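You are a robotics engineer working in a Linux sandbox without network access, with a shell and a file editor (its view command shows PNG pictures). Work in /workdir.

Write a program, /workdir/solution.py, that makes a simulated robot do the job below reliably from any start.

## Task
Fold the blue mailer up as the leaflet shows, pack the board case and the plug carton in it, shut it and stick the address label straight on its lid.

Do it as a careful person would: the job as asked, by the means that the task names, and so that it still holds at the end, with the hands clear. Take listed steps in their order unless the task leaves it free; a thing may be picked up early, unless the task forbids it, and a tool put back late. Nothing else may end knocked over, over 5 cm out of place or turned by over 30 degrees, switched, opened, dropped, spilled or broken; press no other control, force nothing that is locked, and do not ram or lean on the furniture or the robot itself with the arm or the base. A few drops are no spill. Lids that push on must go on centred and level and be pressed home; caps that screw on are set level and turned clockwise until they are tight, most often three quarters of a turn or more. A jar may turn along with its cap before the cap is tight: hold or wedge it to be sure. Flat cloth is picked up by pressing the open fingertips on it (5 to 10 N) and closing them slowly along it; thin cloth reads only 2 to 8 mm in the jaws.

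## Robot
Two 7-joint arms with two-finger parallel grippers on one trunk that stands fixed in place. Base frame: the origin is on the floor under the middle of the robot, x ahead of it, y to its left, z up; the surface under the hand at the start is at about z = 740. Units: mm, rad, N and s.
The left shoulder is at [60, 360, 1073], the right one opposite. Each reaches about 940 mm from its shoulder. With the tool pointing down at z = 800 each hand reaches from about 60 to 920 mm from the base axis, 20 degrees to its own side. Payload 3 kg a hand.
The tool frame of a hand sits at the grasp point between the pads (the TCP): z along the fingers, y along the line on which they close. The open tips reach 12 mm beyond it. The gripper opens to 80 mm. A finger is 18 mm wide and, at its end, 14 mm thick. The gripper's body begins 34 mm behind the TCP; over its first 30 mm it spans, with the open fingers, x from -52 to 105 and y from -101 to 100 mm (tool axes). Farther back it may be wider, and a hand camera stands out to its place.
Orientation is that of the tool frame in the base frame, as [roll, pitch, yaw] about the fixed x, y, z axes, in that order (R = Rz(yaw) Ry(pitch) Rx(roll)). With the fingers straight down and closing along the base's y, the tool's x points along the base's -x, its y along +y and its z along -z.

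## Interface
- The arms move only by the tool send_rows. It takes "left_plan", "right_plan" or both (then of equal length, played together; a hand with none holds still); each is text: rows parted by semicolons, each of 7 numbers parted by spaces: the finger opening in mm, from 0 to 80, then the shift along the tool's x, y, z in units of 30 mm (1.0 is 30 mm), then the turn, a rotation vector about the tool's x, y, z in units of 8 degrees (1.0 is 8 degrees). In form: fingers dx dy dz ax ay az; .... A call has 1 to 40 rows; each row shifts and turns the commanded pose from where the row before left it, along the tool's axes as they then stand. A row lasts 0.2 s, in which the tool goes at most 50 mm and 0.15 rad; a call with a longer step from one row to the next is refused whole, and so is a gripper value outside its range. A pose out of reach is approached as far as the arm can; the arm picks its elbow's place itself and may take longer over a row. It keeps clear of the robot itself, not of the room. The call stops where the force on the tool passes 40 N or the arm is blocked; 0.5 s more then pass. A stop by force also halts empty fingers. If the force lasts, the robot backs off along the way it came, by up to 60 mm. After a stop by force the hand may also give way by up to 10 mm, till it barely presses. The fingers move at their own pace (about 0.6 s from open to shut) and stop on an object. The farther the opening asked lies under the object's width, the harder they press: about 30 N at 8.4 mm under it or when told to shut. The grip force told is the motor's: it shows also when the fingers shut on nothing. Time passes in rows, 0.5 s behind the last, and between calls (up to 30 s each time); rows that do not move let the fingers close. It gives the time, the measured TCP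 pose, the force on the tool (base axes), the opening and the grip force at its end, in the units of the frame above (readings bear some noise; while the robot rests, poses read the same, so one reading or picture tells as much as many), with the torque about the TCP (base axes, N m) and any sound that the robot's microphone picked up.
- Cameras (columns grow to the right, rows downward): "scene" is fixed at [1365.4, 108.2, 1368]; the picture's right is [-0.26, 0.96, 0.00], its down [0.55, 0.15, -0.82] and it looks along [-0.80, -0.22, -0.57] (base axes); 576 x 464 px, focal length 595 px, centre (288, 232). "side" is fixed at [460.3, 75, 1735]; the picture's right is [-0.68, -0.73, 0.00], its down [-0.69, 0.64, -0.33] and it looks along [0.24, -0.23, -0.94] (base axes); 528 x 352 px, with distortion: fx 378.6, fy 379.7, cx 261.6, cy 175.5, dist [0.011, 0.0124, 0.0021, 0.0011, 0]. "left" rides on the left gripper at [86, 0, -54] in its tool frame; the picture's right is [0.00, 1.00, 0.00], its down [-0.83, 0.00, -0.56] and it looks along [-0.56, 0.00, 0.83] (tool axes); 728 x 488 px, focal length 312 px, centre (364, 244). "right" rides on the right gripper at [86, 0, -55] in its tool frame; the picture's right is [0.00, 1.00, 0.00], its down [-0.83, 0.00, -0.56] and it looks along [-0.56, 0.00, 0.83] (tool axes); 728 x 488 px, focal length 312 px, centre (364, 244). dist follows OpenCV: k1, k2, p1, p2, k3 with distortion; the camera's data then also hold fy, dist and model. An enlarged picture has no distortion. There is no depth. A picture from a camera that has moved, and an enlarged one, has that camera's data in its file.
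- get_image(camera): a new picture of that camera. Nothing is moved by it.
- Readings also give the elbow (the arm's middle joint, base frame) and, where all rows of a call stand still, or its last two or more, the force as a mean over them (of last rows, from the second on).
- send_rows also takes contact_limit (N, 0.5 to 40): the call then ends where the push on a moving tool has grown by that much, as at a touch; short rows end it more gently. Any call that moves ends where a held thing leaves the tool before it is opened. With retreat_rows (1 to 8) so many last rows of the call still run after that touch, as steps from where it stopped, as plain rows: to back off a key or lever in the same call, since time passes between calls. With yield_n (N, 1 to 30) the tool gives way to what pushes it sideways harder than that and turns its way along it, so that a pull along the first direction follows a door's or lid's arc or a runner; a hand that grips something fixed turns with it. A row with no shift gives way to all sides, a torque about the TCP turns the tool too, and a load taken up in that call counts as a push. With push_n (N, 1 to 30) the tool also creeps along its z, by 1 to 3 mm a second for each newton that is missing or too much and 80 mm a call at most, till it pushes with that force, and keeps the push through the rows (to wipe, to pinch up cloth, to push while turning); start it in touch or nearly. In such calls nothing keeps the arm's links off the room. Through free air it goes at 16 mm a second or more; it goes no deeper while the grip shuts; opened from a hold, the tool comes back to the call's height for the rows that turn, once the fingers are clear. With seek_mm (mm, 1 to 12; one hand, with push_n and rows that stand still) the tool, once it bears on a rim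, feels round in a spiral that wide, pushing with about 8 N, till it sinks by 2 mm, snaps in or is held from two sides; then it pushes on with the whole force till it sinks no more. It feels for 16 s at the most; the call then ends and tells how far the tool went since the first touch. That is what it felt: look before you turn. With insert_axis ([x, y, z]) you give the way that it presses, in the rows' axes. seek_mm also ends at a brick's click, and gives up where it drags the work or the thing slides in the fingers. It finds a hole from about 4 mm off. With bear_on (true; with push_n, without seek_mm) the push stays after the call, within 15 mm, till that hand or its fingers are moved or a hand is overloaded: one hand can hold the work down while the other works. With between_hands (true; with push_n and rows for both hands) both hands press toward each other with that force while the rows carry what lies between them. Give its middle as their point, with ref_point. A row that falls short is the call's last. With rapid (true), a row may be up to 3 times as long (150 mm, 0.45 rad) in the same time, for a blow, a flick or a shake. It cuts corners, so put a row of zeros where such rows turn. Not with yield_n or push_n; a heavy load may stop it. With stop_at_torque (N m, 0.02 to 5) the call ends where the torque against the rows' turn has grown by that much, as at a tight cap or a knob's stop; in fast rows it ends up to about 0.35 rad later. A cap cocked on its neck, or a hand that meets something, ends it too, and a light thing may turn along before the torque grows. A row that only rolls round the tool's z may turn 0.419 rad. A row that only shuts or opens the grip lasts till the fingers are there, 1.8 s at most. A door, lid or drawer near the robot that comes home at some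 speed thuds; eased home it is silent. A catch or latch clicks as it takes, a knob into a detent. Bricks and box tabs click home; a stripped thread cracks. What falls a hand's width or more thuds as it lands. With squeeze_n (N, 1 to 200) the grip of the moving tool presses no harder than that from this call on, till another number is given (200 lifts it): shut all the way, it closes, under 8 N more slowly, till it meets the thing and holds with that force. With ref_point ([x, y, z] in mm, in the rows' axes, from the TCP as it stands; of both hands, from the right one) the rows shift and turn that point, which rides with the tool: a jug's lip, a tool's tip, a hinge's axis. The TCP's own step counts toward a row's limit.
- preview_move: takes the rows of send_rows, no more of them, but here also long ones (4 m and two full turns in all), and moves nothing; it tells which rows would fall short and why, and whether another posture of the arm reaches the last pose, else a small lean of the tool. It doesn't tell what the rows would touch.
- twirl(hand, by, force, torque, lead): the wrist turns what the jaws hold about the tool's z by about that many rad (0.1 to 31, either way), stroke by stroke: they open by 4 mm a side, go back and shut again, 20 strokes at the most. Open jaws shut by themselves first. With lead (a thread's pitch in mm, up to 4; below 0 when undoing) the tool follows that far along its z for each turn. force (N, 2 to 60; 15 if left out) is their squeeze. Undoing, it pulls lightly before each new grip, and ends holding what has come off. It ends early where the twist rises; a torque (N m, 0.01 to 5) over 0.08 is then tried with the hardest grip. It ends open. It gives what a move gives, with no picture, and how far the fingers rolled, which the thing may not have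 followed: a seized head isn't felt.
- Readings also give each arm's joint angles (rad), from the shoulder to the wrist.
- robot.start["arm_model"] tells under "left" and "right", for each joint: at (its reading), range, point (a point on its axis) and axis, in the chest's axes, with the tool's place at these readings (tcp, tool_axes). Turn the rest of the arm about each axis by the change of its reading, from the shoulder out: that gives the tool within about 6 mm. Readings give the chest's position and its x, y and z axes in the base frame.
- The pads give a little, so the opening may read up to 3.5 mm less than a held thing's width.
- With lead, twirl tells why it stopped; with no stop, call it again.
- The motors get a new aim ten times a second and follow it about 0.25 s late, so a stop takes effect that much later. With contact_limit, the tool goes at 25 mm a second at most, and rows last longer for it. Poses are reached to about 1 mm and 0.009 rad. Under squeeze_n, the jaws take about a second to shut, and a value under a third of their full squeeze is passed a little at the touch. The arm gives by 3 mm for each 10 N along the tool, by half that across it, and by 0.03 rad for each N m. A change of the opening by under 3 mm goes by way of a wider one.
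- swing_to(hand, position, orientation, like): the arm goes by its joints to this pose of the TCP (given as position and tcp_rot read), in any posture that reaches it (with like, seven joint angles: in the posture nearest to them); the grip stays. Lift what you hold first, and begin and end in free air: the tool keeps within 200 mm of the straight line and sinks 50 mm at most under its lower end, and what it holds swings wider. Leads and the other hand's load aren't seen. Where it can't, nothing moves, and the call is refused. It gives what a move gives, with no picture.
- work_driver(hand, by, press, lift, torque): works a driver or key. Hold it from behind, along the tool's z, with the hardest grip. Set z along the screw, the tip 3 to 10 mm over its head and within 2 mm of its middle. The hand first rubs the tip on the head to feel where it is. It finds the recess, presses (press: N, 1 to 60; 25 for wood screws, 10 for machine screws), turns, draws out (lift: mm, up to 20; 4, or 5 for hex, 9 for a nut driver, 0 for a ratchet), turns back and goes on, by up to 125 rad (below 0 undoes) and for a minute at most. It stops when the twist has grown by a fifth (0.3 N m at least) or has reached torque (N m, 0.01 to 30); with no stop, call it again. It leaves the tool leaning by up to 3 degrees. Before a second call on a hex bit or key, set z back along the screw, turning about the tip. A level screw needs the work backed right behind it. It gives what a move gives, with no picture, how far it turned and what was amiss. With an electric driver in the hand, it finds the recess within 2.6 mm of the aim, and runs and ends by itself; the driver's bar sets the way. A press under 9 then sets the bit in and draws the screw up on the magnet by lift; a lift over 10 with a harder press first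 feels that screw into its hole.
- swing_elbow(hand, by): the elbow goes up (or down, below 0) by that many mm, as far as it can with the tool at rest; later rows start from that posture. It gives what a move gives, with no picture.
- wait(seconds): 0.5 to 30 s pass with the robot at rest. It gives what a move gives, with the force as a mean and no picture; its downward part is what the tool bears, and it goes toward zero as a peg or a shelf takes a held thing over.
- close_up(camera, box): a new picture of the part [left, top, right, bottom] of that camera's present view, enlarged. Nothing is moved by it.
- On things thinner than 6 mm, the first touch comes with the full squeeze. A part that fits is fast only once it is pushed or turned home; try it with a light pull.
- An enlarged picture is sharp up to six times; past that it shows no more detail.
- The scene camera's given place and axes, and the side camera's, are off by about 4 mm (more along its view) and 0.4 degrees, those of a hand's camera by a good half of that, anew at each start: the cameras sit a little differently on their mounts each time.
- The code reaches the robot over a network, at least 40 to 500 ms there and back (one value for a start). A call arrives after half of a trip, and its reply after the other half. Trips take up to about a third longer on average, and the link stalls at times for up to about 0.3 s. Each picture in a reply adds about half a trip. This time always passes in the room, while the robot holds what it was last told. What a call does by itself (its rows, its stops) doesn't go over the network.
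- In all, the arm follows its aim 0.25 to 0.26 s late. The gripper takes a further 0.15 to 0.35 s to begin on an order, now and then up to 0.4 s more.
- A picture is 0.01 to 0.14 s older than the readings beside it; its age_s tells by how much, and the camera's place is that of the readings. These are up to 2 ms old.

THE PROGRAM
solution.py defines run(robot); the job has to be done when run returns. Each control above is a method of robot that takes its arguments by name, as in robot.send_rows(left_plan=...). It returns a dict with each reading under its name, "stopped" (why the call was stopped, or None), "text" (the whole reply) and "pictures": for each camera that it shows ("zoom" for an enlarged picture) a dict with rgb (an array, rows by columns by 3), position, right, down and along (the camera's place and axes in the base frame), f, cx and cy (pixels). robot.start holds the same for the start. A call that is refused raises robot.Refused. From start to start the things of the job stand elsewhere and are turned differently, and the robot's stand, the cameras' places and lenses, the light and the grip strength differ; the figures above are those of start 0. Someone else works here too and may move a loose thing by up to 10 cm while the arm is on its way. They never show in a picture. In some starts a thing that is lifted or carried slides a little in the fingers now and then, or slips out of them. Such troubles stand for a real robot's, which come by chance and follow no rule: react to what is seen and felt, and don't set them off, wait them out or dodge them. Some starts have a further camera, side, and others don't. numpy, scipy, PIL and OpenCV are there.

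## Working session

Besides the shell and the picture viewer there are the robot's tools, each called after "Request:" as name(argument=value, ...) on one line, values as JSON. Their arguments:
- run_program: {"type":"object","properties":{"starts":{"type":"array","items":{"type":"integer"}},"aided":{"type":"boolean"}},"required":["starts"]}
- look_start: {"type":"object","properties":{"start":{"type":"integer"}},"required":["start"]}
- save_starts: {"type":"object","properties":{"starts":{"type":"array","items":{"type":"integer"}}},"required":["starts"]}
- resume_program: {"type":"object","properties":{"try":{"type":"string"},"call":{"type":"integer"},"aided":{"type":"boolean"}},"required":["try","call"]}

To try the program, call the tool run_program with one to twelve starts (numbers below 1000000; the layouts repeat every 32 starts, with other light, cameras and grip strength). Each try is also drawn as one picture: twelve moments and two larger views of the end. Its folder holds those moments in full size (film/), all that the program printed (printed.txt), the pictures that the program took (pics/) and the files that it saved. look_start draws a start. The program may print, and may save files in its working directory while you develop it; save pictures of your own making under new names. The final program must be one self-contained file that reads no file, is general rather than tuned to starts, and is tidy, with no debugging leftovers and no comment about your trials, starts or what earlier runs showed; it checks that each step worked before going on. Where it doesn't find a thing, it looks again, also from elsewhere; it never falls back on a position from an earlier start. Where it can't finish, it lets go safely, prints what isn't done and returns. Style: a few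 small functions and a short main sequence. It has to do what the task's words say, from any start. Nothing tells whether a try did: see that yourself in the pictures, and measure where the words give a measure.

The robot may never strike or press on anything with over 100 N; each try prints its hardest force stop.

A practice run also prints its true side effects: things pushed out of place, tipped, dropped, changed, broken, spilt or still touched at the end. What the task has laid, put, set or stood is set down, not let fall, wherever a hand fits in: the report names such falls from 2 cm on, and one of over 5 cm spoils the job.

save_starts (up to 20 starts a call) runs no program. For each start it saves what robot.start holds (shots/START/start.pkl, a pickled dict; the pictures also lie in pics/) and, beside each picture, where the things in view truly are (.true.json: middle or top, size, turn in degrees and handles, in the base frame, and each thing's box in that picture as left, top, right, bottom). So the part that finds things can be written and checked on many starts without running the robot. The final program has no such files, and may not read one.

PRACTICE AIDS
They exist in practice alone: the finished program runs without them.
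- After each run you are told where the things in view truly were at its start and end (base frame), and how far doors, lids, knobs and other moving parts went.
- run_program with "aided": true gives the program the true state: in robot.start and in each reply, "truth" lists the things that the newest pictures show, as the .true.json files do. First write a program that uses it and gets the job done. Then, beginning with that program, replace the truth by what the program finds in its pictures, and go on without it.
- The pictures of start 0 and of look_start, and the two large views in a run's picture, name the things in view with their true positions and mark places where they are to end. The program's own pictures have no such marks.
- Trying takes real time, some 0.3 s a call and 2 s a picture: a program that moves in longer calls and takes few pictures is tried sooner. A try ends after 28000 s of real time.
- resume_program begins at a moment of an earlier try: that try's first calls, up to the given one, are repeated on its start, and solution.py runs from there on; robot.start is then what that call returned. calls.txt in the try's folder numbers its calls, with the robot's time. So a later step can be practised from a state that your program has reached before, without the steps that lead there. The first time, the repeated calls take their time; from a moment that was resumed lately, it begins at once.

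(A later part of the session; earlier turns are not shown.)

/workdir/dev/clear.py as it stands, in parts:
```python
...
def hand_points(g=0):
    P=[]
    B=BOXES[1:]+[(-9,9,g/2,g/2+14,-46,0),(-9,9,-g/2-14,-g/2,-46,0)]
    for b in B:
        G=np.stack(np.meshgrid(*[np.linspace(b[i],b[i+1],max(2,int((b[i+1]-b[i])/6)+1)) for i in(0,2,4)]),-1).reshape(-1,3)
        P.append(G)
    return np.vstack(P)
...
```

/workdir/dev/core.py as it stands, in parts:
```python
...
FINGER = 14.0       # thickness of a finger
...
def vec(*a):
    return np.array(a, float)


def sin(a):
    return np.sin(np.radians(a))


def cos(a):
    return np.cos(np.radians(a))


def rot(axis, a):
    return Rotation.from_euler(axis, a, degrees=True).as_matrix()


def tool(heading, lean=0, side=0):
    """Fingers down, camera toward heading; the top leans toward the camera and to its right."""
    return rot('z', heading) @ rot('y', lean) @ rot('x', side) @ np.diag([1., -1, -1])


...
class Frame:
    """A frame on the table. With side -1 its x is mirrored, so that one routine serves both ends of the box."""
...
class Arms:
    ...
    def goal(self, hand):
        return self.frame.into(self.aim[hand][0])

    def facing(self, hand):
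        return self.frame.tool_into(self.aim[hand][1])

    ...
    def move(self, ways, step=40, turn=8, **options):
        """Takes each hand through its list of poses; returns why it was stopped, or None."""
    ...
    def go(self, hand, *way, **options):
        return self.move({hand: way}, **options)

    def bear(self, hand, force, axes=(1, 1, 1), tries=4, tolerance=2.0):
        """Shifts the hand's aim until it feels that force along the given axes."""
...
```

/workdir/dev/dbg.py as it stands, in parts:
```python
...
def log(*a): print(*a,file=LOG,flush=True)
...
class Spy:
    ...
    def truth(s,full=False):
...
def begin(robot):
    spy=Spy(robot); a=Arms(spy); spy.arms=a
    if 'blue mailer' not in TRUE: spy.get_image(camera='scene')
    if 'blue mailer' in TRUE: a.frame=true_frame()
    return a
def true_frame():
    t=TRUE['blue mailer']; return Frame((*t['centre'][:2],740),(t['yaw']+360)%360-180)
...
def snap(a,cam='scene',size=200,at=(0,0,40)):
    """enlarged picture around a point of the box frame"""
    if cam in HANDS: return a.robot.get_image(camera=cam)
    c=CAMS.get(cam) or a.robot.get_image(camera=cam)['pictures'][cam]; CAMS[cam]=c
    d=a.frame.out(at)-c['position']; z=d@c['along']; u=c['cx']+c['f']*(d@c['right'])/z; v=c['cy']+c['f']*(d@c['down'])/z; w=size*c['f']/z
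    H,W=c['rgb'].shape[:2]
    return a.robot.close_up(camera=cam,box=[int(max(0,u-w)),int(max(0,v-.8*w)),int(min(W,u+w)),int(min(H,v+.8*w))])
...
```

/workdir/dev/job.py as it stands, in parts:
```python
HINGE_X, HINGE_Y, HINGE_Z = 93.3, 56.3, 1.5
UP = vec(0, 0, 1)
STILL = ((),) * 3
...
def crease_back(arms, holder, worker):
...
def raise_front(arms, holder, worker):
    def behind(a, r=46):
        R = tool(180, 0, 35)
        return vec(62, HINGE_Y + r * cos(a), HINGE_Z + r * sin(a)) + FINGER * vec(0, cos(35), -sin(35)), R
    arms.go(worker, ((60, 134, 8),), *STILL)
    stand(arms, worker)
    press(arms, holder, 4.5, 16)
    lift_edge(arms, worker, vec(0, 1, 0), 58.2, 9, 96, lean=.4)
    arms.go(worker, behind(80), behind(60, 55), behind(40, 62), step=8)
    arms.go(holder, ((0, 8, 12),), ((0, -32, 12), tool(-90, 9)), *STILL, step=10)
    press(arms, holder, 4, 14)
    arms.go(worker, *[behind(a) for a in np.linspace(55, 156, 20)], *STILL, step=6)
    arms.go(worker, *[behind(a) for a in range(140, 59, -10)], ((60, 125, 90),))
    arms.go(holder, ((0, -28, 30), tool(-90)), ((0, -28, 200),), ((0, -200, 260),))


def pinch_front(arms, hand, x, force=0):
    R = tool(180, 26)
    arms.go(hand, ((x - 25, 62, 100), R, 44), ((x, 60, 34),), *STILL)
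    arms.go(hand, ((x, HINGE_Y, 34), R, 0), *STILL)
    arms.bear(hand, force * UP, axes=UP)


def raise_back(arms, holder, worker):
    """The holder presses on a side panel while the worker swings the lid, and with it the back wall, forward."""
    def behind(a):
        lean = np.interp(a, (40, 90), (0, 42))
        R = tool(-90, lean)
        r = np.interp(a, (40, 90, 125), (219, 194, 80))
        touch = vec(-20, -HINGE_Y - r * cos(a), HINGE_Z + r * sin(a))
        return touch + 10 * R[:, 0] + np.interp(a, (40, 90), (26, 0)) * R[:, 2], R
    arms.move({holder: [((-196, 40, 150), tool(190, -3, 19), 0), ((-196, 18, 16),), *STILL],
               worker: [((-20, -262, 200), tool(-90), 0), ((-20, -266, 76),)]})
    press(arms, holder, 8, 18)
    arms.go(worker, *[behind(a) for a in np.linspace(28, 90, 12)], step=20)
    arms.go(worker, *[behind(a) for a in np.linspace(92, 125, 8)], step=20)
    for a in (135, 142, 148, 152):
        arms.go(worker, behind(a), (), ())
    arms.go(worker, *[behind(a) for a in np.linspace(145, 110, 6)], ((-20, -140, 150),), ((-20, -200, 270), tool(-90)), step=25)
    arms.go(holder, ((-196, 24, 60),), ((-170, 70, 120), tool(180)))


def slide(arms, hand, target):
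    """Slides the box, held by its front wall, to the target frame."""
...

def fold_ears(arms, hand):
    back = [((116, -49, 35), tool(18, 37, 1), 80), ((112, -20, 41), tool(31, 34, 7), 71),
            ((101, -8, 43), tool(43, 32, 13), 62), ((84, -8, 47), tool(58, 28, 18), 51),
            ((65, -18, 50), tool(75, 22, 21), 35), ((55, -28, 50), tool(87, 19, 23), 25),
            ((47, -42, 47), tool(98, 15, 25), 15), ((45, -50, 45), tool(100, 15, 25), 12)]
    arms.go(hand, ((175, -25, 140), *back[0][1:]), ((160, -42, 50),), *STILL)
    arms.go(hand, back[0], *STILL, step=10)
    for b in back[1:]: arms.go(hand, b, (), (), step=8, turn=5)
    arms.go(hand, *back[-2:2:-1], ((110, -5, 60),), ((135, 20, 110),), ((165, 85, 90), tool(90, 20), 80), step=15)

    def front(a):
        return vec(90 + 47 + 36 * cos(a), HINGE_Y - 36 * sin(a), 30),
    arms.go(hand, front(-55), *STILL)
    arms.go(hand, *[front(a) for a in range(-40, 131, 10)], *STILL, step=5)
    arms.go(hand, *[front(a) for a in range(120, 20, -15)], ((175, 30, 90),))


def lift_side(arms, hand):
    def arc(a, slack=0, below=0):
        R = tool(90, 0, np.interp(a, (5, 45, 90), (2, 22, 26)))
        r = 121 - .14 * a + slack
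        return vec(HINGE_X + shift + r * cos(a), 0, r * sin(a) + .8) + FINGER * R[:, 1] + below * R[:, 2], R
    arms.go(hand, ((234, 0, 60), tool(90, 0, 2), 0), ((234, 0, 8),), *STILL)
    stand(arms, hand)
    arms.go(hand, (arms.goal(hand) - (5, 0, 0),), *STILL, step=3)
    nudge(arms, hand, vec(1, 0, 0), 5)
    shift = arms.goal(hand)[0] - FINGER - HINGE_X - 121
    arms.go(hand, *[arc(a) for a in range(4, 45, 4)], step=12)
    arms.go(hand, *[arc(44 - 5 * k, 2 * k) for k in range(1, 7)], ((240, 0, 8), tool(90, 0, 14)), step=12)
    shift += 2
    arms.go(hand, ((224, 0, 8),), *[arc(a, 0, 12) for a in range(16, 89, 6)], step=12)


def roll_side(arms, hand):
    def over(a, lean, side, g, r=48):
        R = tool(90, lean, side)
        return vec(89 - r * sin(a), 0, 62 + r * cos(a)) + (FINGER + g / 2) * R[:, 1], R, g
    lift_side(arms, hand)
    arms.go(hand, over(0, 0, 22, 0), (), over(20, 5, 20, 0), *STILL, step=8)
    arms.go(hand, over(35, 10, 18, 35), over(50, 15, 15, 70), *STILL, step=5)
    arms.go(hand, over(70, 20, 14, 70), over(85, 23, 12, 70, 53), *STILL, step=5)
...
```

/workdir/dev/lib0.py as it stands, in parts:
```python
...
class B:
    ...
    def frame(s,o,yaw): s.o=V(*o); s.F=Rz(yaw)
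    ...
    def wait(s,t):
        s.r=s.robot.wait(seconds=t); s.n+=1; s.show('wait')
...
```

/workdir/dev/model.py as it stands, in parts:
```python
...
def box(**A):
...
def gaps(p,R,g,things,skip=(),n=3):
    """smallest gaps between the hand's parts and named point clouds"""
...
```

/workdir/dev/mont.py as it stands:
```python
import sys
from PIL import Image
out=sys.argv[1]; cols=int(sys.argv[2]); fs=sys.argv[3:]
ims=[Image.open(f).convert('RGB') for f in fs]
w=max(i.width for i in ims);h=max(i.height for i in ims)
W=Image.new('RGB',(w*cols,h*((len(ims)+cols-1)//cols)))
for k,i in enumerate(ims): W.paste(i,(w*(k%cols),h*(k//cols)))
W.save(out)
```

Request:
resume_program(try="023_start0", call=54, aided=true)

```text
start 0: the program ran to its end; ended at 191 s after 24 calls; force stops 2, the hardest at 48 N; side effects: ship box lid is still touched; ship box right inner is still touched; picture: runs/030_start0/film.png
truly, at the start (base frame, mm): blue mailer middle [619.0, -42.0, 741.0], turned -171.0 degrees; board case middle [910.0, -261.0, 748.0], turned 99.0 degrees; blue mailer inside top [619.0, -46.0, 743.0], turned -171.0 degrees; plug carton middle [837.0, -142.0, 748.0], turned -177.0 degrees; address label middle [420.0, -212.0, 815.0], turned -172.0 degrees; label feeder middle [425.0, -253.0, 777.0], turned -172.0 degrees; blue mailer right lid wing middle [542.0, -227.0, 741.0], turned to 0.0 degrees (shut 90.0, open 0.0); blue mailer right back ear middle [518.0, -143.0, 741.0], turned to 0.0 degrees (shut 90.0, open 0.0); blue mailer lid middle [644.0, -211.0, 741.0], turned to -0.0 degrees (shut 90.0, open 0.0); blue mailer tuck flap middle [656.0, -291.0, 741.0], turned to -0.0 degrees (shut 90.0, open 0.0); leaflet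 middle [695.0, -433.0, 873.0], turned 180.0 degrees; blue mailer right wall top middle [465.0, -66.0, 741.0], turned to 0.0 degrees (shut 90.0, open 0.0); blue mailer right inner wall middle [433.0, -71.0, 741.0], turned to 0.0 degrees (shut 90.0, open 0.0); blue mailer back wall middle [632.0, -128.0, 741.0], turned to -0.0 degrees (shut 90.0, open 0.0); blue mailer right outer wall middle [497.0, -61.0, 741.0], turned to -0.0 degrees (shut 90.0, open 0.0); blue mailer front wall middle [606.0, 42.0, 741.0], turned to 0.0 degrees (shut 90.0, open 0.0)
truly, at the end (base frame, mm): blue mailer middle [622.0, -33.0, 742.0], turned -170.0 degrees; board case middle [910.0, -261.0, 748.0], turned 99.0 degrees; blue mailer inside top [623.0, -37.0, 743.0], turned -170.0 degrees; plug carton middle [837.0, -142.0, 748.0], turned -177.0 degrees; address label middle [420.0, -212.0, 815.0], turned -172.0 degrees; blue mailer right inner wall middle [437.0, -67.0, 741.0], turned to 0.1 degrees (shut 90.0, open 0.0); blue mailer back wall middle [630.0, -75.0, 768.0], turned to 115.7 degrees (shut 90.0, open 0.0); blue mailer right wall top middle [468.0, -61.0, 741.0], turned to -0.1 degrees (shut 90.0, open 0.0); blue mailer lid middle [623.0, -39.0, 844.0], turned to 1.0 degrees (shut 90.0, open 0.0); blue mailer right outer wall middle [501.0, -55.0, 742.0], turned to 0.0 degrees (shut 90.0, open 0.0); blue mailer right back ear middle [519.0, -103.0, 770.0], turned to -17.4 degrees (shut 90.0, open 0.0); blue mailer right front ear middle [497.0, 13.0, 768.0], turned to -10.9 degrees (shut 90.0, open 0.0); blue mailer right lid wing middle [521.0, -57.0, 844.0], turned to 0.1 degrees (shut 90.0, open 0.0); blue mailer front wall middle [610.0, 30.0, 770.0], turned to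 76.2 degrees (shut 90.0, open 0.0); blue mailer tuck flap middle [616.0, -3.0, 916.0], turned to 0.7 degrees (shut 90.0, open 0.0); blue mailer left lid wing middle [725.0, -20.0, 844.0], turned to 0.0 degrees (shut 90.0, open 0.0)
truly, parts that move: blue mailer right lid wing turns from 90 (shut) to 0 (open) degrees: 0 at the start, 0 to 0.1 on the way, 0.1 at the end; blue mailer right back ear turns from 90 (shut) to 0 (open) degrees: 0 at the start, -38.7 to 0.1 on the way, -17.4 at the end; blue mailer lid turns from 90 (shut) to 0 (open) degrees: -0 at the start, -0 to 7.9 on the way, 1 at the end; blue mailer tuck flap turns from 90 (shut) to 0 (open) degrees: -0 at the start, -0 to 1.1 on the way, 0.7 at the end; blue mailer right wall top turns from 90 (shut) to 0 (open) degrees: 0 at the start, -0.4 to 0 on the way, -0.1 at the end; blue mailer right inner wall turns from 90 (shut) to 0 (open) degrees: 0 at the start, 0 to 0.5 on the way, 0.1 at the end; blue mailer back wall turns from 90 (shut) to 0 (open) degrees: -0 at the start, -0 to 152 on the way, 115.7 at the end; blue mailer right outer wall turns from 90 (shut) to 0 (open) degrees: -0 at the start, -0.1 to 0.3 on the way, 0 at the end
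```

```bash
cd /workdir && ./lg 150
```

```text
#1 t118 fl[0 -3 17] R[-20.5 -4.5 40.9] g0 f[-5. -2.9 19.9] B=145 F=76 L=2 L[420,-212,815]/8/0 M[620,-42,741]/8/0 C[910,-261,748]/-81/0 ebr=-16 efr=-11
B 144.8 [-5.  -2.9 19.9]
#2  wait  ebr=-22
B 146.5 [-2.4, -0.7, 14.5]
#3 t123 fl[0 -2 17] R[-21.6 -91.7 70. ] g0 f[-0.5 0.4 0.8] B=78 M[620,-42,742]/8/0 ebl=-7 ebr=-7  
REST 146 0.5 B=78 F=76 L=1 T=1 ebl=-7 ebr=-7 efr=-11
#4 t124 fl[0 -3 16] R[-20.5 -27.8 58.1] g0 f[-0.5 -0.8 -0.4] B=120  
#5 t127 fl[0 -2 16] R[-19.1 -3.8 39.8] g0 f[-1. -1.7 13.1] B=146 M[620,-41,741]/8/0 ebr=-20  
B 145.8 [-1.  -1.7 13.1]
#6  wait  B=148 ebr=-28
B 147.9 [2.1, -0.1, 8.8]
#7 t156 fl[-2 -1 16] R[-19.5 -91.4 68.7] g0 f[-0.4 -0.6 0.1] B=88 M[620,-41,742]/8/0 ebl=-13 ebr=-13  
REST 146 25 B=88 F=76 L=1 T=1 ebl=-13 ebr=-13 efr=-11
#8 t157 fl[-1 -2 17] R[-19.8 -27. 54.1] g0 f[-0.8 -1.2 0.7] B=122  
#9 t160 fl[0 -1 17] R[-19.6 -6.6 37. ] g0 f[-2.3 -3.7 7.9] B=146 M[620,-40,741]/8/0 ebl=-23 ebr=-23  
B 146.4 [-2.3 -3.7  7.9]
#10  wait  ebl=-26 ebr=-26
B 147.1 [-1.4, -3.9, 8.9]
#11 t164 fl[0 -1 17] R[-22.2 -89.5 69.4] g0 f[-0.3 0. -0.4] B=88 M[620,-40,742]/8/0 ebl=-13 ebr=-13  
REST 146 0.5 B=88 F=76 L=1 T=1 ebl=-13 ebr=-13 efr=-11
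#12 t166 fl[-1 -1 17] R[-22.5 -26.9 55.8] g0 f[-0.1 -1.8 0.1] B=121  
#13 t168 fl[0 0 17] R[-20.9 -3.6 34.6] g0 f[-14.7 -10.9 24.3] B=150 M[620,-40,741]/8/0 ebl=-29 ebr=-29  
B 149.9 [-14.7 -10.9  24.3]
#14  wait  B=152 ebl=-39 ebr=-39
B 152.0 [-8.7, -9.6, 20.3]
#15 t173 fl[-1 0 17] R[-21. -90.7 69.5] g0 f[-0.2 0.9 0.3] B=90 M[620,-40,742]/8/0 ebl=-17 ebr=-17  
REST 154 0.5 B=90 F=76 L=1 T=1 ebl=-17 ebr=-17 efr=-11
#16 t175 fl[-2 -1 18] R[-22.8 -29.2 56.4] g0 f[0.8 -0.7 1.5] B=119  
#17 t177 fl[-1 3 4] R[-20.5 -7.4 35.8] g0 f[-1.6 -1.9 5.3] B=146 M[621,-39,741]/9/0 ebl=-25 ebr=-25 stopped in row 7 (right hand): the force on the to
B 146.2 [-1.6 -1.9  5.3]
#18  wait  ebl=-27 ebr=-27
B 146.6 [-1.8, -2.3, 6.3]
#19 t181 fl[-1 1 6] R[-21. -90.2 66.8] g0 f[-0.9 1. 0.4] B=90 M[621,-38,742]/9/0 ebl=-17 ebr=-17  
REST 160 0.5 B=90 F=76 L=1 T=1 ebl=-17 ebr=-17 efr=-11
#20 t183 fl[-2 0 5] R[-19.5 -26.4 53.9] g0 f[-0.9 -0.6 0.2] B=121 M[621,-37,742]/9/0  
#21 t185 R[-19.4 -4.2 35.6] g1 f[-2.3 -2.4 4.6] B=146 M[622,-34,741]/10/0 ebl=-25 ebr=-25 stopped in row 7 (right hand): the force on the tool passed 
B 146.0 [-2.3 -2.4  4.6]
#22  wait  
B 144.6 [1.9, -1.3, 2.8]
#23 t189 fl[0 0 4] R[-19.9 -89.8 69.9] g0 f[-0.1 0. -0.1] B=90 M[622,-33,742]/10/0 ebl=-18 ebr=-18  
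REST 166 0.5 B=90 F=76 L=1 T=1 ebl=-18 ebr=-18 efr=-11
#24 t191 fl[0 0 3] R[-20.8 -27.8 56.4] g0 f[0.4 -1. 0.6] B=116  
```

```bash
cd /workdir
cat > /tmp/c.py <<'E'
import sys; sys.path.insert(0,'/workdir/dev')
from model import *
from scipy.optimize import differential_evolution as de
def earframe(B,phi):
    up=vec(0,-cos(B),sin(B)); fw=vec(0,sin(B),cos(B)); ex=vec(1,0,0)
    return vec(90,-56.3,1.5),up,cos(phi)*ex+sin(phi)*fw,-sin(phi)*ex+cos(phi)*fw
import functools
HP=functools.lru_cache(None)(hand_points)
Bf=lambda phi:np.interp(phi,(-17,10,90,150),(87,92,90,81))
def place(x,phi,f):
    h,l,sd,r,z,g=x; g=int(g); R=tool(h,l,sd); o,up,d,n=earframe(Bf(phi),phi)
    H=HP(g)@R.T
    p=o+z*up+r*d-f*(g/2+7)*R[:,1]
    Q=p+H-o; u,v,w=Q@up,Q@d,Q@n
    m=(u<56-np.maximum(0,v-26)*.55)&(v>0)&(v<50)&(np.abs(w)<45)
    if not m.any(): return p,R,g,0,0,H
    k=np.argmax(w[m])
    return p-n*(w[m][k]+1.5),R,g,v[m][k],u[m][k],H
hold=vec(-60,56,34)+hand_points(3)[::9]@tool(180,26).T
PH=(-17,20,50,80,110,130,150)
TH={phi:{'hold':hold,**{k:np.vstack([box(F=90,efl=-14,B=Bf(phi)+b)[k][::5] for b in(-3,3)]) for k in('wl','L','B','F','efl')}} for phi in PH}
TA={phi:{'a':np.vstack(list(TH[phi].values()))} for phi in PH}
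def cost(X,f,show=False):
    X=np.reshape(X,(3,6)); c=[]
    for phi in PH:
        x=[np.interp(phi,(-17,70,150),X[:,i]) for i in range(6)]
        p,R,g,v,u,H=place(x,phi,f); W=p+H
        o=gaps(p,R,g,TH[phi] if show else TA[phi])
        low=W[(W[:,2]<90)&(W[:,0]>110)]; rear=low[:,1].min()+140 if len(low) else 99
        c.append(min(o[0][0],rear,(v-26)*1.5,W[:,2].min()-3,(np.interp(phi,(80,130),(50,32))-u)*1.0))
        if show: print(phi,np.round(x),np.round(p),o,'rear',round(rear-140),'r,u',round(v),round(u),'zmin',round(W[:,2].min()))
    return -min(c)-.3*np.mean(np.minimum(c,20))
f=1
b=[(0,40),(20,45),(-10,20),(30,44),(25,42),(40,80), (30,90),(10,40),(0,30),(30,44),(15,40),(0,80), (50,130),(0,30),(-5,35),(30,44),(10,28),(0,60)]
r=de(cost,b,args=(f,),maxiter=60,popsize=5,seed=int(sys.argv[1]),polish=False,recombination=.9); print(r.fun); cost(r.x,f,True)
E
export OMP_NUM_THREADS=1; python3 /tmp/c.py 1 > /tmp/o1 & python3 /tmp/c.py 2 > /tmp/o2; wait; cat /tmp/o1 /tmp/o2
```

```text
-11.111830317972217
-17 [ 6. 36. -8. 44. 39. 77.] [121. -38.  34.] [(10, 'palm', 'efl'), (13, 'block', 'wl'), (14, 'palm', 'wl')] rear -129 r,u 46 41 zmin 16
20 [25. 30.  4. 43. 31. 67.] [117. -12.  35.] [(13, 'block', 'wl'), (13, 'knuck-', 'efl'), (17, 'palm', 'wl')] rear -104 r,u 45 31 zmin 28
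50 [41. 24. 14. 42. 25. 59.] [104.  -1.  34.] [(12, 'block', 'wl'), (13, 'knuck-', 'efl'), (16, 'fing-', 'F')] rear -88 r,u 36 30 zmin 21
80 [57. 21. 21. 42. 20. 54.] [84.  4. 32.] [(12, 'block', 'wl'), (15, 'knuck-', 'F'), (16, 'block', 'L')] rear -68 r,u 38 25 zmin 16
110 [73. 23. 23. 43. 16. 54.] [58.  1. 32.] [(10, 'cam', 'efl'), (19, 'block', 'L'), (19, 'block', 'wl')] rear -46 r,u 41 23 zmin 14
130 [84. 24. 24. 43. 14. 54.] [40. -9. 32.] [(9, 'palm', 'hold'), (16, 'cam', 'efl'), (17, 'cam', 'F')] rear -37 r,u 44 21 zmin 13
150 [94. 25. 25. 44. 12. 54.] [ 26. -24.  31.] [(8, 'cam', 'F'), (15, 'palm', 'hold'), (17, 'block', 'L')] rear -33 r,u 46 19 zmin 11
-11.59204254639522
-17 [ 4. 38. -6. 40. 39. 79.] [119. -36.  36.] [(12, 'palm', 'wl'), (13, 'block', 'wl'), (15, 'body', 'table')] rear -130 r,u 48 38 zmin 15
20 [25. 34.  6. 40. 33. 72.] [115. -11.  38.] [(12, 'knuck-', 'efl'), (14, 'block', 'wl'), (17, 'palm', 'wl')] rear -105 r,u 47 29 zmin 25
50 [41. 31. 16. 39. 27. 65.] [101.   1.  38.] [(11, 'fing-', 'efl'), (12, 'fing-', 'F'), (14, 'knuck-', 'efl')] rear -86 r,u 34 34 zmin 22
80 [58. 29. 23. 40. 23. 61.] [82.  5. 36.] [(11, 'cam', 'efl'), (13, 'fing-', 'F'), (15, 'knuck-', 'F')] rear -66 r,u 36 29 zmin 17
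110 [73. 29. 24. 41. 19. 59.] [56.  1. 35.] [(11, 'cam', 'efl'), (20, 'palm', 'F'), (20, 'knuck-', 'F')] rear -45 r,u 40 26 zmin 16
130 [84. 28. 25. 42. 16. 58.] [39. -9. 35.] [(9, 'palm', 'hold'), (17, 'cam', 'F'), (17, 'cam', 'efl')] rear -37 r,u 43 24 zmin 15
150 [94. 28. 26. 43. 13. 58.] [ 25. -24.  33.] [(9, 'cam', 'F'), (10, 'palm', 'hold'), (20, 'block', 'L')] rear -33 r,u 45 21 zmin 13
```

```bash
cd /workdir && python3 - <<'E'
s=open('/workdir/dev/job.py').read()
i=s.index('def fold_ears')
s=s[:i]+'''def fold_ears(arms, hand):
    back = [((119, -45, 34), tool(6, 36, -6), 78), ((115, -13, 35), tool(25, 31, 5), 68),
            ((102, -2, 35), tool(41, 26, 14), 59), ((83, 2, 32), tool(57, 22, 21), 52),
            ((60, -2, 31), tool(73, 23, 23), 48), ((44, -11, 31), tool(84, 24, 24), 48),
            ((31, -25, 30), tool(94, 25, 25), 48)]
    arms.go(hand, ((175, -25, 140), *back[0][1:]), ((162, -40, 50),), *STILL)
    arms.go(hand, back[0], *STILL, step=10)
    for b in back[1:]: arms.go(hand, b, (), (), step=8, turn=5)
    arms.robot.wait(seconds=4)
    arms.go(hand, *back[-2:2:-1], ((105, 0, 45),), ((135, 10, 110),), ((165, 85, 90), tool(90, 20), 80), step=15)

    def front(a):
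        return vec(90 + 47 + 36 * cos(a), HINGE_Y - 36 * sin(a), 30),
    arms.go(hand, front(-60), *STILL)
    arms.go(hand, *[front(a) for a in range(-40, 121, 10)], *STILL, step=5)
    arms.robot.wait(seconds=4)
    arms.go(hand, *[front(a) for a in range(110, 20, -15)], ((175, 30, 90),))


def raise_side(arms, holder, worker):
    """The holder tips the box, so that the worker gets a finger under the side panel's edge and swings it up."""
    def corner(x, z, side, lean=0, g=0):
        R = tool(90, lean, side)
        return vec(x, 0, z) + (FINGER + g / 2) * R[:, 1], R, g
    p, R = arms.goal(holder), arms.facing(holder)
    pivot, tip = vec(-110, 0, 0), rot('y', -9)
    arms.move({holder: [(pivot + tip @ (arms.tip(holder) - pivot), tip @ R)]}, turn=3)
    arms.move({worker: [corner(222, 110, 22), corner(220, 28, 22), *STILL]})
    arms.go(worker, corner(204, 28, 22), *STILL, step=5)
    snap(arms, size=200, at=(130, 0, 50))
    arms.move({holder: [(p, R)], worker: [corner(195, 28, 22)]}, step=3, turn=3)
    arms.go(worker, corner(184, 46, 24), corner(171, 60, 26), corner(158, 70, 26), *STILL, step=6)
    arms.go(worker, corner(136, 80, 26), corner(115, 85, 25), corner(93, 88, 22), *STILL, step=6)
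    arms.go(worker, corner(72, 95, 18, 10, 35), corner(52, 88, 15, 15, 70), *STILL, step=5)
    arms.go(worker, corner(42, 76, 14, 20, 70), corner(36, 66, 12, 23, 70), *STILL, step=5)


def lock_side(arms, hand):
    snap(arms, size=200, at=(80, 0, 50))
    arms.go(hand, ((84, 2, 46), tool(90, 23, 8)), *STILL, step=4)
    arms.go(hand, ((73, 4, 47), None, 48), *STILL, step=4)
    snap(arms, size=200, at=(80, 0, 50))
    arms.go(hand, ((72, 6, 30), tool(90, 23)), *STILL, step=4)
    for g in (38, 28, 18, 0):
        arms.go(hand, ((96 - max(g, 11) / 2, 6, 30), None, g), *STILL)
    snap(arms, size=200, at=(80, 0, 50))
    arms.go(hand, (None, None, 30), *STILL, ((90, 30, 100),), ((200, 30, 200),))
'''
s=s.replace('''    for a in (135, 142, 148, 152):
        arms.go(worker, behind(a), (), ())
''','''    arms.go(worker, *[behind(a) for a in range(130, 152, 3)], *STILL)
    arms.robot.wait(seconds=28)
''')
s=s.replace('''np.linspace(55, 156, 20)], *STILL, step=6)
''','''np.linspace(55, 154, 20)], *STILL, step=6)
    arms.robot.wait(seconds=28)
''')
open('/workdir/dev/job.py','w').write(s)
E
cat > dev/e2.py <<'E'
def run(robot):
    a=begin(robot); a.frame=Frame((618.7,-42.3,740),8.6)
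    a.robot.get_image(camera='side')
    crease_back(a,'right','left')
    raise_front(a,'right','left')
    a.frame=true_frame()
    raise_back(a,'left','right')
    a.frame=true_frame()
    pinch_front(a,'left',-60)
    slide(a,'left',Frame((565,5,740),a.frame.yaw-20))
    slide(a,'left',Frame((570,5,740),-90))
    slide(a,'left',Frame((645,8,740),-90))
    a.bear('left',8*UP)
    a.robot.get_image(camera='side'); a.frame=true_frame()
    fold_ears(a,'right')
    log(a.robot.truth(True))
    a.robot.get_image(camera='side'); a.frame=true_frame()
    raise_side(a,'left','right')
    lock_side(a,'right')
    log(a.robot.truth(True))
    snap(a,size=200,at=(80,0,50))
E
./mk e2
```

```text
(no output)
```

Request:
run_program(starts=[0], aided=true)

```text
start 0: the program crashed; ended at 248 s after 85 calls; force stops 1, the hardest at 40 N; side effects: ship box left dust is still touched; ship box flap is still touched; picture: runs/031_start0/film.png
truly, at the start (base frame, mm): blue mailer middle [619.0, -42.0, 741.0], turned -171.0 degrees; board case middle [910.0, -261.0, 748.0], turned 99.0 degrees; blue mailer inside top [619.0, -46.0, 743.0], turned -171.0 degrees; plug carton middle [837.0, -142.0, 748.0], turned -177.0 degrees; address label middle [420.0, -212.0, 815.0], turned -172.0 degrees; label feeder middle [425.0, -253.0, 777.0], turned -172.0 degrees; blue mailer right lid wing middle [542.0, -227.0, 741.0], turned to 0.0 degrees (shut 90.0, open 0.0); blue mailer right back ear middle [518.0, -143.0, 741.0], turned to 0.0 degrees (shut 90.0, open 0.0); blue mailer lid middle [644.0, -211.0, 741.0], turned to -0.0 degrees (shut 90.0, open 0.0); blue mailer tuck flap middle [656.0, -291.0, 741.0], turned to -0.0 degrees (shut 90.0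, open 0.0); leaflet middle [695.0, -433.0, 873.0], turned 180.0 degrees; blue mailer right wall top middle [465.0, -66.0, 741.0], turned to 0.0 degrees (shut 90.0, open 0.0); blue mailer right inner wall middle [433.0, -71.0, 741.0], turned to 0.0 degrees (shut 90.0, open 0.0); blue mailer back wall middle [632.0, -128.0, 741.0], turned to -0.0 degrees (shut 90.0, open 0.0); blue mailer right outer wall middle [497.0, -61.0, 741.0], turned to -0.0 degrees (shut 90.0, open 0.0); blue mailer front wall middle [606.0, 42.0, 741.0], turned to 0.0 degrees (shut 90.0, open 0.0)
truly, at the end (base frame, mm): blue mailer middle [544.0, -124.0, 742.0], turned 156.0 degrees; board case middle [910.0, -261.0, 748.0], turned 99.0 degrees; blue mailer inside top [542.0, -128.0, 743.0], turned 156.0 degrees; plug carton middle [841.0, -160.0, 748.0], turned -151.0 degrees; address label middle [420.0, -212.0, 815.0], turned -172.0 degrees; blue mailer left front ear middle [683.0, -94.0, 749.0], turned to -0.7 degrees (shut 90.0, open 0.0); blue mailer left lid wing middle [657.0, -123.0, 775.0], turned to 8.9 degrees (shut 90.0, open 0.0); blue mailer tuck flap middle [595.0, -9.0, 780.0], turned to -2.4 degrees (shut 90.0, open 0.0); blue mailer front wall middle [578.0, -46.0, 750.0], turned to 16.1 degrees (shut 90.0, open 0.0); blue mailer lid middle [562.0, -82.0, 778.0], turned to 37.1 degrees (shut 90.0, open 0.0); blue mailer left outer wall middle [656.0, -173.0, 742.0], turned to 0.1 degrees (shut 90.0, open 0.0); blue mailer left wall top middle [687.0, -187.0, 742.0], turned to 0.1 degrees (shut 90.0, open 0.0); blue mailer left back ear middle [631.0, -206.0, 766.0], turned to -23.4 degrees (shut 90.0, open 0.0); blue mailer left inner wall middle [716.0, -200.0,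 742.0], turned to 0.0 degrees (shut 90.0, open 0.0); blue mailer back wall middle [531.0, -154.0, 760.0], turned to 142.5 degrees (shut 90.0, open 0.0); blue mailer right lid wing middle [468.0, -40.0, 778.0], turned to 0.1 degrees (shut 90.0, open 0.0)
truly, parts that move: blue mailer right lid wing turns from 90 (shut) to 0 (open) degrees: 0 at the start, 0 to 0.1 on the way, 0.1 at the end; blue mailer right back ear turns from 90 (shut) to 0 (open) degrees: 0 at the start, -52.4 to 0.1 on the way, -28.5 at the end; blue mailer lid turns from 90 (shut) to 0 (open) degrees: -0 at the start, -0.3 to 50.9 on the way, 37.1 at the end; blue mailer tuck flap turns from 90 (shut) to 0 (open) degrees: -0 at the start, -2.5 to 0.9 on the way, -2.4 at the end; blue mailer right wall top turns from 90 (shut) to 0 (open) degrees: 0 at the start, -0.4 to 0 on the way, -0.1 at the end; blue mailer right inner wall turns from 90 (shut) to 0 (open) degrees: 0 at the start, 0 to 0.5 on the way, 0.2 at the end; blue mailer back wall turns from 90 (shut) to 0 (open) degrees: -0 at the start, -0 to 154.2 on the way, 142.5 at the end; blue mailer right outer wall turns from 90 (shut) to 0 (open) degrees: -0 at the start, -0.6 to 1.2 on the way, -0.1 at the end
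Traceback (most recent call last):
  File "solution.py", line 374, in run
    fold_ears(a,'right')
    ~~~~~~~~~^^^^^^^^^^^
  File "solution.py", line 265, in fold_ears
    arms.go(hand, *back[-2:2:-1], ((105, 0, 45),), ((135, 10, 110),), ((165, 85, 90), tool(90, 20), 80), step=15)
    ~~~~~~~^^^^^^^^^^^^^^^^^^^^^^^^^^^^^^^^^^^^^^^^^^^^^^^^^^^^^^^^^^^^^^^^^^^^^^^^^^^^^^^^^^^^^^^^^^^^^^^^^^^^^^
  File "solution.py", line 134, in go
    return self.move({hand: way}, **options)
           ~~~~~~~~~^^^^^^^^^^^^^^^^^^^^^^^^
  File "solution.py", line 123, in move
    self.now = self.robot.send_rows(**{h + '_plan': self.plan(h, p) for h, p in part.items()}, **options)
               ~~~~~~~~~~~~~~~~~~~~^^^^^^^^^^^^^^^^^^^^^^^^^^^^^^^^^^^^^^^^^^^^^^^^^^^^^^^^^^^^^^^^^^^^^^
  File "solution.py", line 332, in call
    r=getattr(s.robot,name)(**k); s.n+=1; s.eat(r); a=s.arms
Refused: row 1 steps farther than a row can; nothing moved
```

```bash
cd /workdir && ./lg 150 | grep -v "bear<\|nudge<\|stand<\|press<"; python3 dev/mont.py dev/a.png 3 runs/031_start0/pics/*zoom.png
```

```text
#1  get_image side L[420,-212,815]/8/0 M[619,-42,741]/9/0 C[910,-261,748]/-81/0 C[837,-142,748]/3/0
#2 crease_back t5 L[58.2 134.5 9.8] g0 f[0.5 0.4 0.4] R[-20.5 -74.9 11.1] g60 f[0.4 -0.3 0.4]   
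#9 lift_edge<crease_back t16 L[54.9 129.1 0.8] g0 f[-0.2 0. -0.2] fr[0 1 13]   
#12 lift_edge<crease_back t22 L[56.4 105.1 82.4] g0 f[2.5 4.7 0.6] fr[-2 0 13] B=26 F=6 M[621,-49,767]/8/26  
#13 lift_edge<crease_back t25 L[55.6 134.2 0.8] g0 f[-1.3 1.8 2.6] fr[1 -1 12] B=4 F=1 M[620,-43,745]/8/4  
#14 lift_edge<crease_back t27 L[55. 128.7 0.8] g0 f[-0.7 4.1 3.2] fr[-1 -1 12]   
#18 lift_edge<crease_back t36 L[55.4 -32.7 152.9] g0 f[-2.8 4.1 0.6] fr[0 -2 13] B=82 F=10 M[627,-92,797]/8/82  
#19 crease_back t39 L[58.8 150.9 61.3] g0 f[0.3 -1.1 0.2] fr[1 -1 13] B=35 F=1 M[622,-53,774]/8/35  
#20 crease_back t44 R[-0.5 7.2 12.5] g60 f[-0. -0.1 -0.3] B=33 M[620,-42,743]/8/1  
#21 raise_front t46 L[62. 135.4 9. ] g0 f[-0.9 1.5 -0.4] M[620,-42,741]/8/0  
#29 lift_edge<raise_front t58 L[60.8 128.5 0.7] g0 f[-0.4 0.7 -0.3] fr[-1 1 15]   
#34 lift_edge<raise_front t66 L[62.4 116.7 26.4] g0 f[3.5 9.2 0. ] fr[-2 -5 15] F=28 M[620,-45,741]/7/0  
#35 lift_edge<raise_front t68 L[59.2 132.9 1.2] g0 f[-0.3 0.5 -0.3] fr[-1 -3 15] F=10  
#36 lift_edge<raise_front t70 L[60. 127.3 0.6] g0 f[0.8 0.6 0.2] fr[-3 -4 16]   
#41 lift_edge<raise_front t77 L[60.1 120.4 2.7] g0 f[-0.2 0.1 0.1] M[620,-47,742]/6/0 stopped in row 4 (right hand): the force on the tool passed its 
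#42 raise_front t80 L[62.4 114.7 31.3] g0 f[-0.6 -0. 1. ] F=20 M[620,-59,741]/3/0  
#43 raise_front t83 R[0.1 -32.4 11.6] g60 f[-0. -0.2 0.6] M[620,-59,742]/3/0  
#49 raise_front t96 L[62.8 29.5 14.9] g0 f[0.8 2.2 3. ] fr[-1 -1 15]   
#50 raise_front wait  
#51 raise_front t128 L[60.5 124.6 89.3] g0 f[0.2 -0.2 0.2] fr[-2 -1 15]   
#52 raise_front t131 R[-1.1 -199.5 258.2] g60 f[0.9 0.4 0.1]   
#53 raise_back t135 L[-198. 18.5 17. ] g0 f[-0.1 -0.1 0.1] R[-17.8 -263.7 78.5] g0 f[-1.2 4.7 7.1]   
#58 raise_back t146 fl[1 0 17] R[-19.5 -65. 190.7] g0 f[-0.3 -1. -0.3] B=84 L=8  
#59 raise_back t148 fl[1 0 17] R[-19.5 -18.2 61.7] g0 f[-1.2 -0.7 3.4] B=124 L=4  
#60 raise_back t151 fl[1 0 16] R[-18.6 0.7 42. ] g0 f[-8.2 -11. 20.9] B=147 M[620,-59,741]/3/0 ebr=-19  
#61 raise_back wait  B=154 M[620,-58,742]/3/0 ebl=-52 ebr=-52
#62 raise_back t185 fl[-1 0 16] R[-19.1 -202.1 269. ] g0 f[-0.4 0.4 0.5] B=93 L=2 ebr=-28  
#63 raise_back t187 L[-167.9 70.9 120.8] g0 f[-1.4 0.5 0.5] M[619,-58,742]/3/0  
#64 pinch_front t190 L[-57.6 60.7 33.1] g44 f[-0.4 -0.4 -1.3]   
#65 pinch_front t192 L[-57.9 56.1 33.2] g0 f[0.4 1.1 0.2]   
#66 slide t195 L[-60.4 55.4 34.8] g0 f[0.3 0.4 -0.3]   
#67 slide t203 L[-59. 57.1 34.3] g0 f[0.2 -0.2 1. ]   
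#68 slide t206 L[-60.6 56.6 33.2] g0 f[0. 0. -0.1] ebl=-28  
#69 bear t208 L[-60.7 56.6 31.2] g0 f[0.7 -0.3 1. ]   
#70 bear t209 L[-59.7 56.8 29.2] g0 f[-0.6 0.3 -0.7]   
#71 bear t210 L[-60.5 56.8 26.7] g0 f[0.3 -0.8 0.4]   
#72 bear t212 L[-60.5 56.8 24.6] g0 f[-0.4 0.9 0.4]   
#73  get_image side 
#74 fold_ears t215 R[106.3 -84.7 182.6] g78 f[-0.3 0.1 -0.1]   right hand out of reach, approached as far as the arm can: row 12 (row 12: the arm is s
#75 fold_ears t216 R[105.8 -84.6 180.9] g78 f[0.5 -0.2 0.2]   right hand out of reach, approached as far as the arm can: row 1 (row 1: the arm is stre
#76 fold_ears t217 R[105. -82.2 173.6] g68 f[0.6 -0.3 0.3]   right hand out of reach, approached as far as the arm can: row 2 (row 2: the arm is stret
#77 fold_ears t219 R[103.5 -77.9 165.3] g59 f[-0.1 -0.3 0. ]   right hand out of reach, approached as far as the arm can: row 2 (row 2: the arm is str
#78 fold_ears t221 R[97.4 -57.9 135.3] g52 f[3. 2.4 5.9] B=78 L=51 M[610,-73,746]/3/4 ebl=-20 wl=14  right hand out of reach, approached as far as the
#79 fold_ears t223 R[78.3 -36.1 88.9] g49 f[0.4 0.5 1. ] B=116 L=42 M[581,-121,741]/2/0 ebl=-23 C[841,-160,748]/29/0 wl=8  right hand out of reach, ap
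#80 fold_ears t231 R[57.7 -21.6 52.4] g48 f[0.3 0.6 0.7] B=141 L=36 M[564,-107,744]/-12/2 wl=5  
#81 fold_ears t237 R[44.4 -13. 31.7] g48 f[0.7 0.6 1. ] F=15 L=40 M[550,-107,743]/-27/2  
#82 fold_ears t239 R[33.9 -23.9 31.2] g48 f[0.5 0.3 1. ] M[544,-112,742]/-28/0  right hand out of reach, approached as far as the arm can: row 4 (row 
#83 fold_ears wait  
#84 fold_ears t247 fl[-5 2 5] R[42.4 -12.7 29.8] g48 f[5.5 -0.7 -3.1] B=143 L=37 T=-2 M[544,-124,741]/-24/0 wl=9  right hand out of reach, approached Traceback (most recent call last):
  File "/workdir/dev/mont.py", line 4, in <module>
    ims=[Image.open(f).convert('RGB') for f in fs]
         ~~~~~~~~~~^^^
    fp = builtins.open(filename, "rb")
FileNotFoundError: [Errno 2] No such file or directory: 'runs/031_start0/pics/*zoom.png'
```

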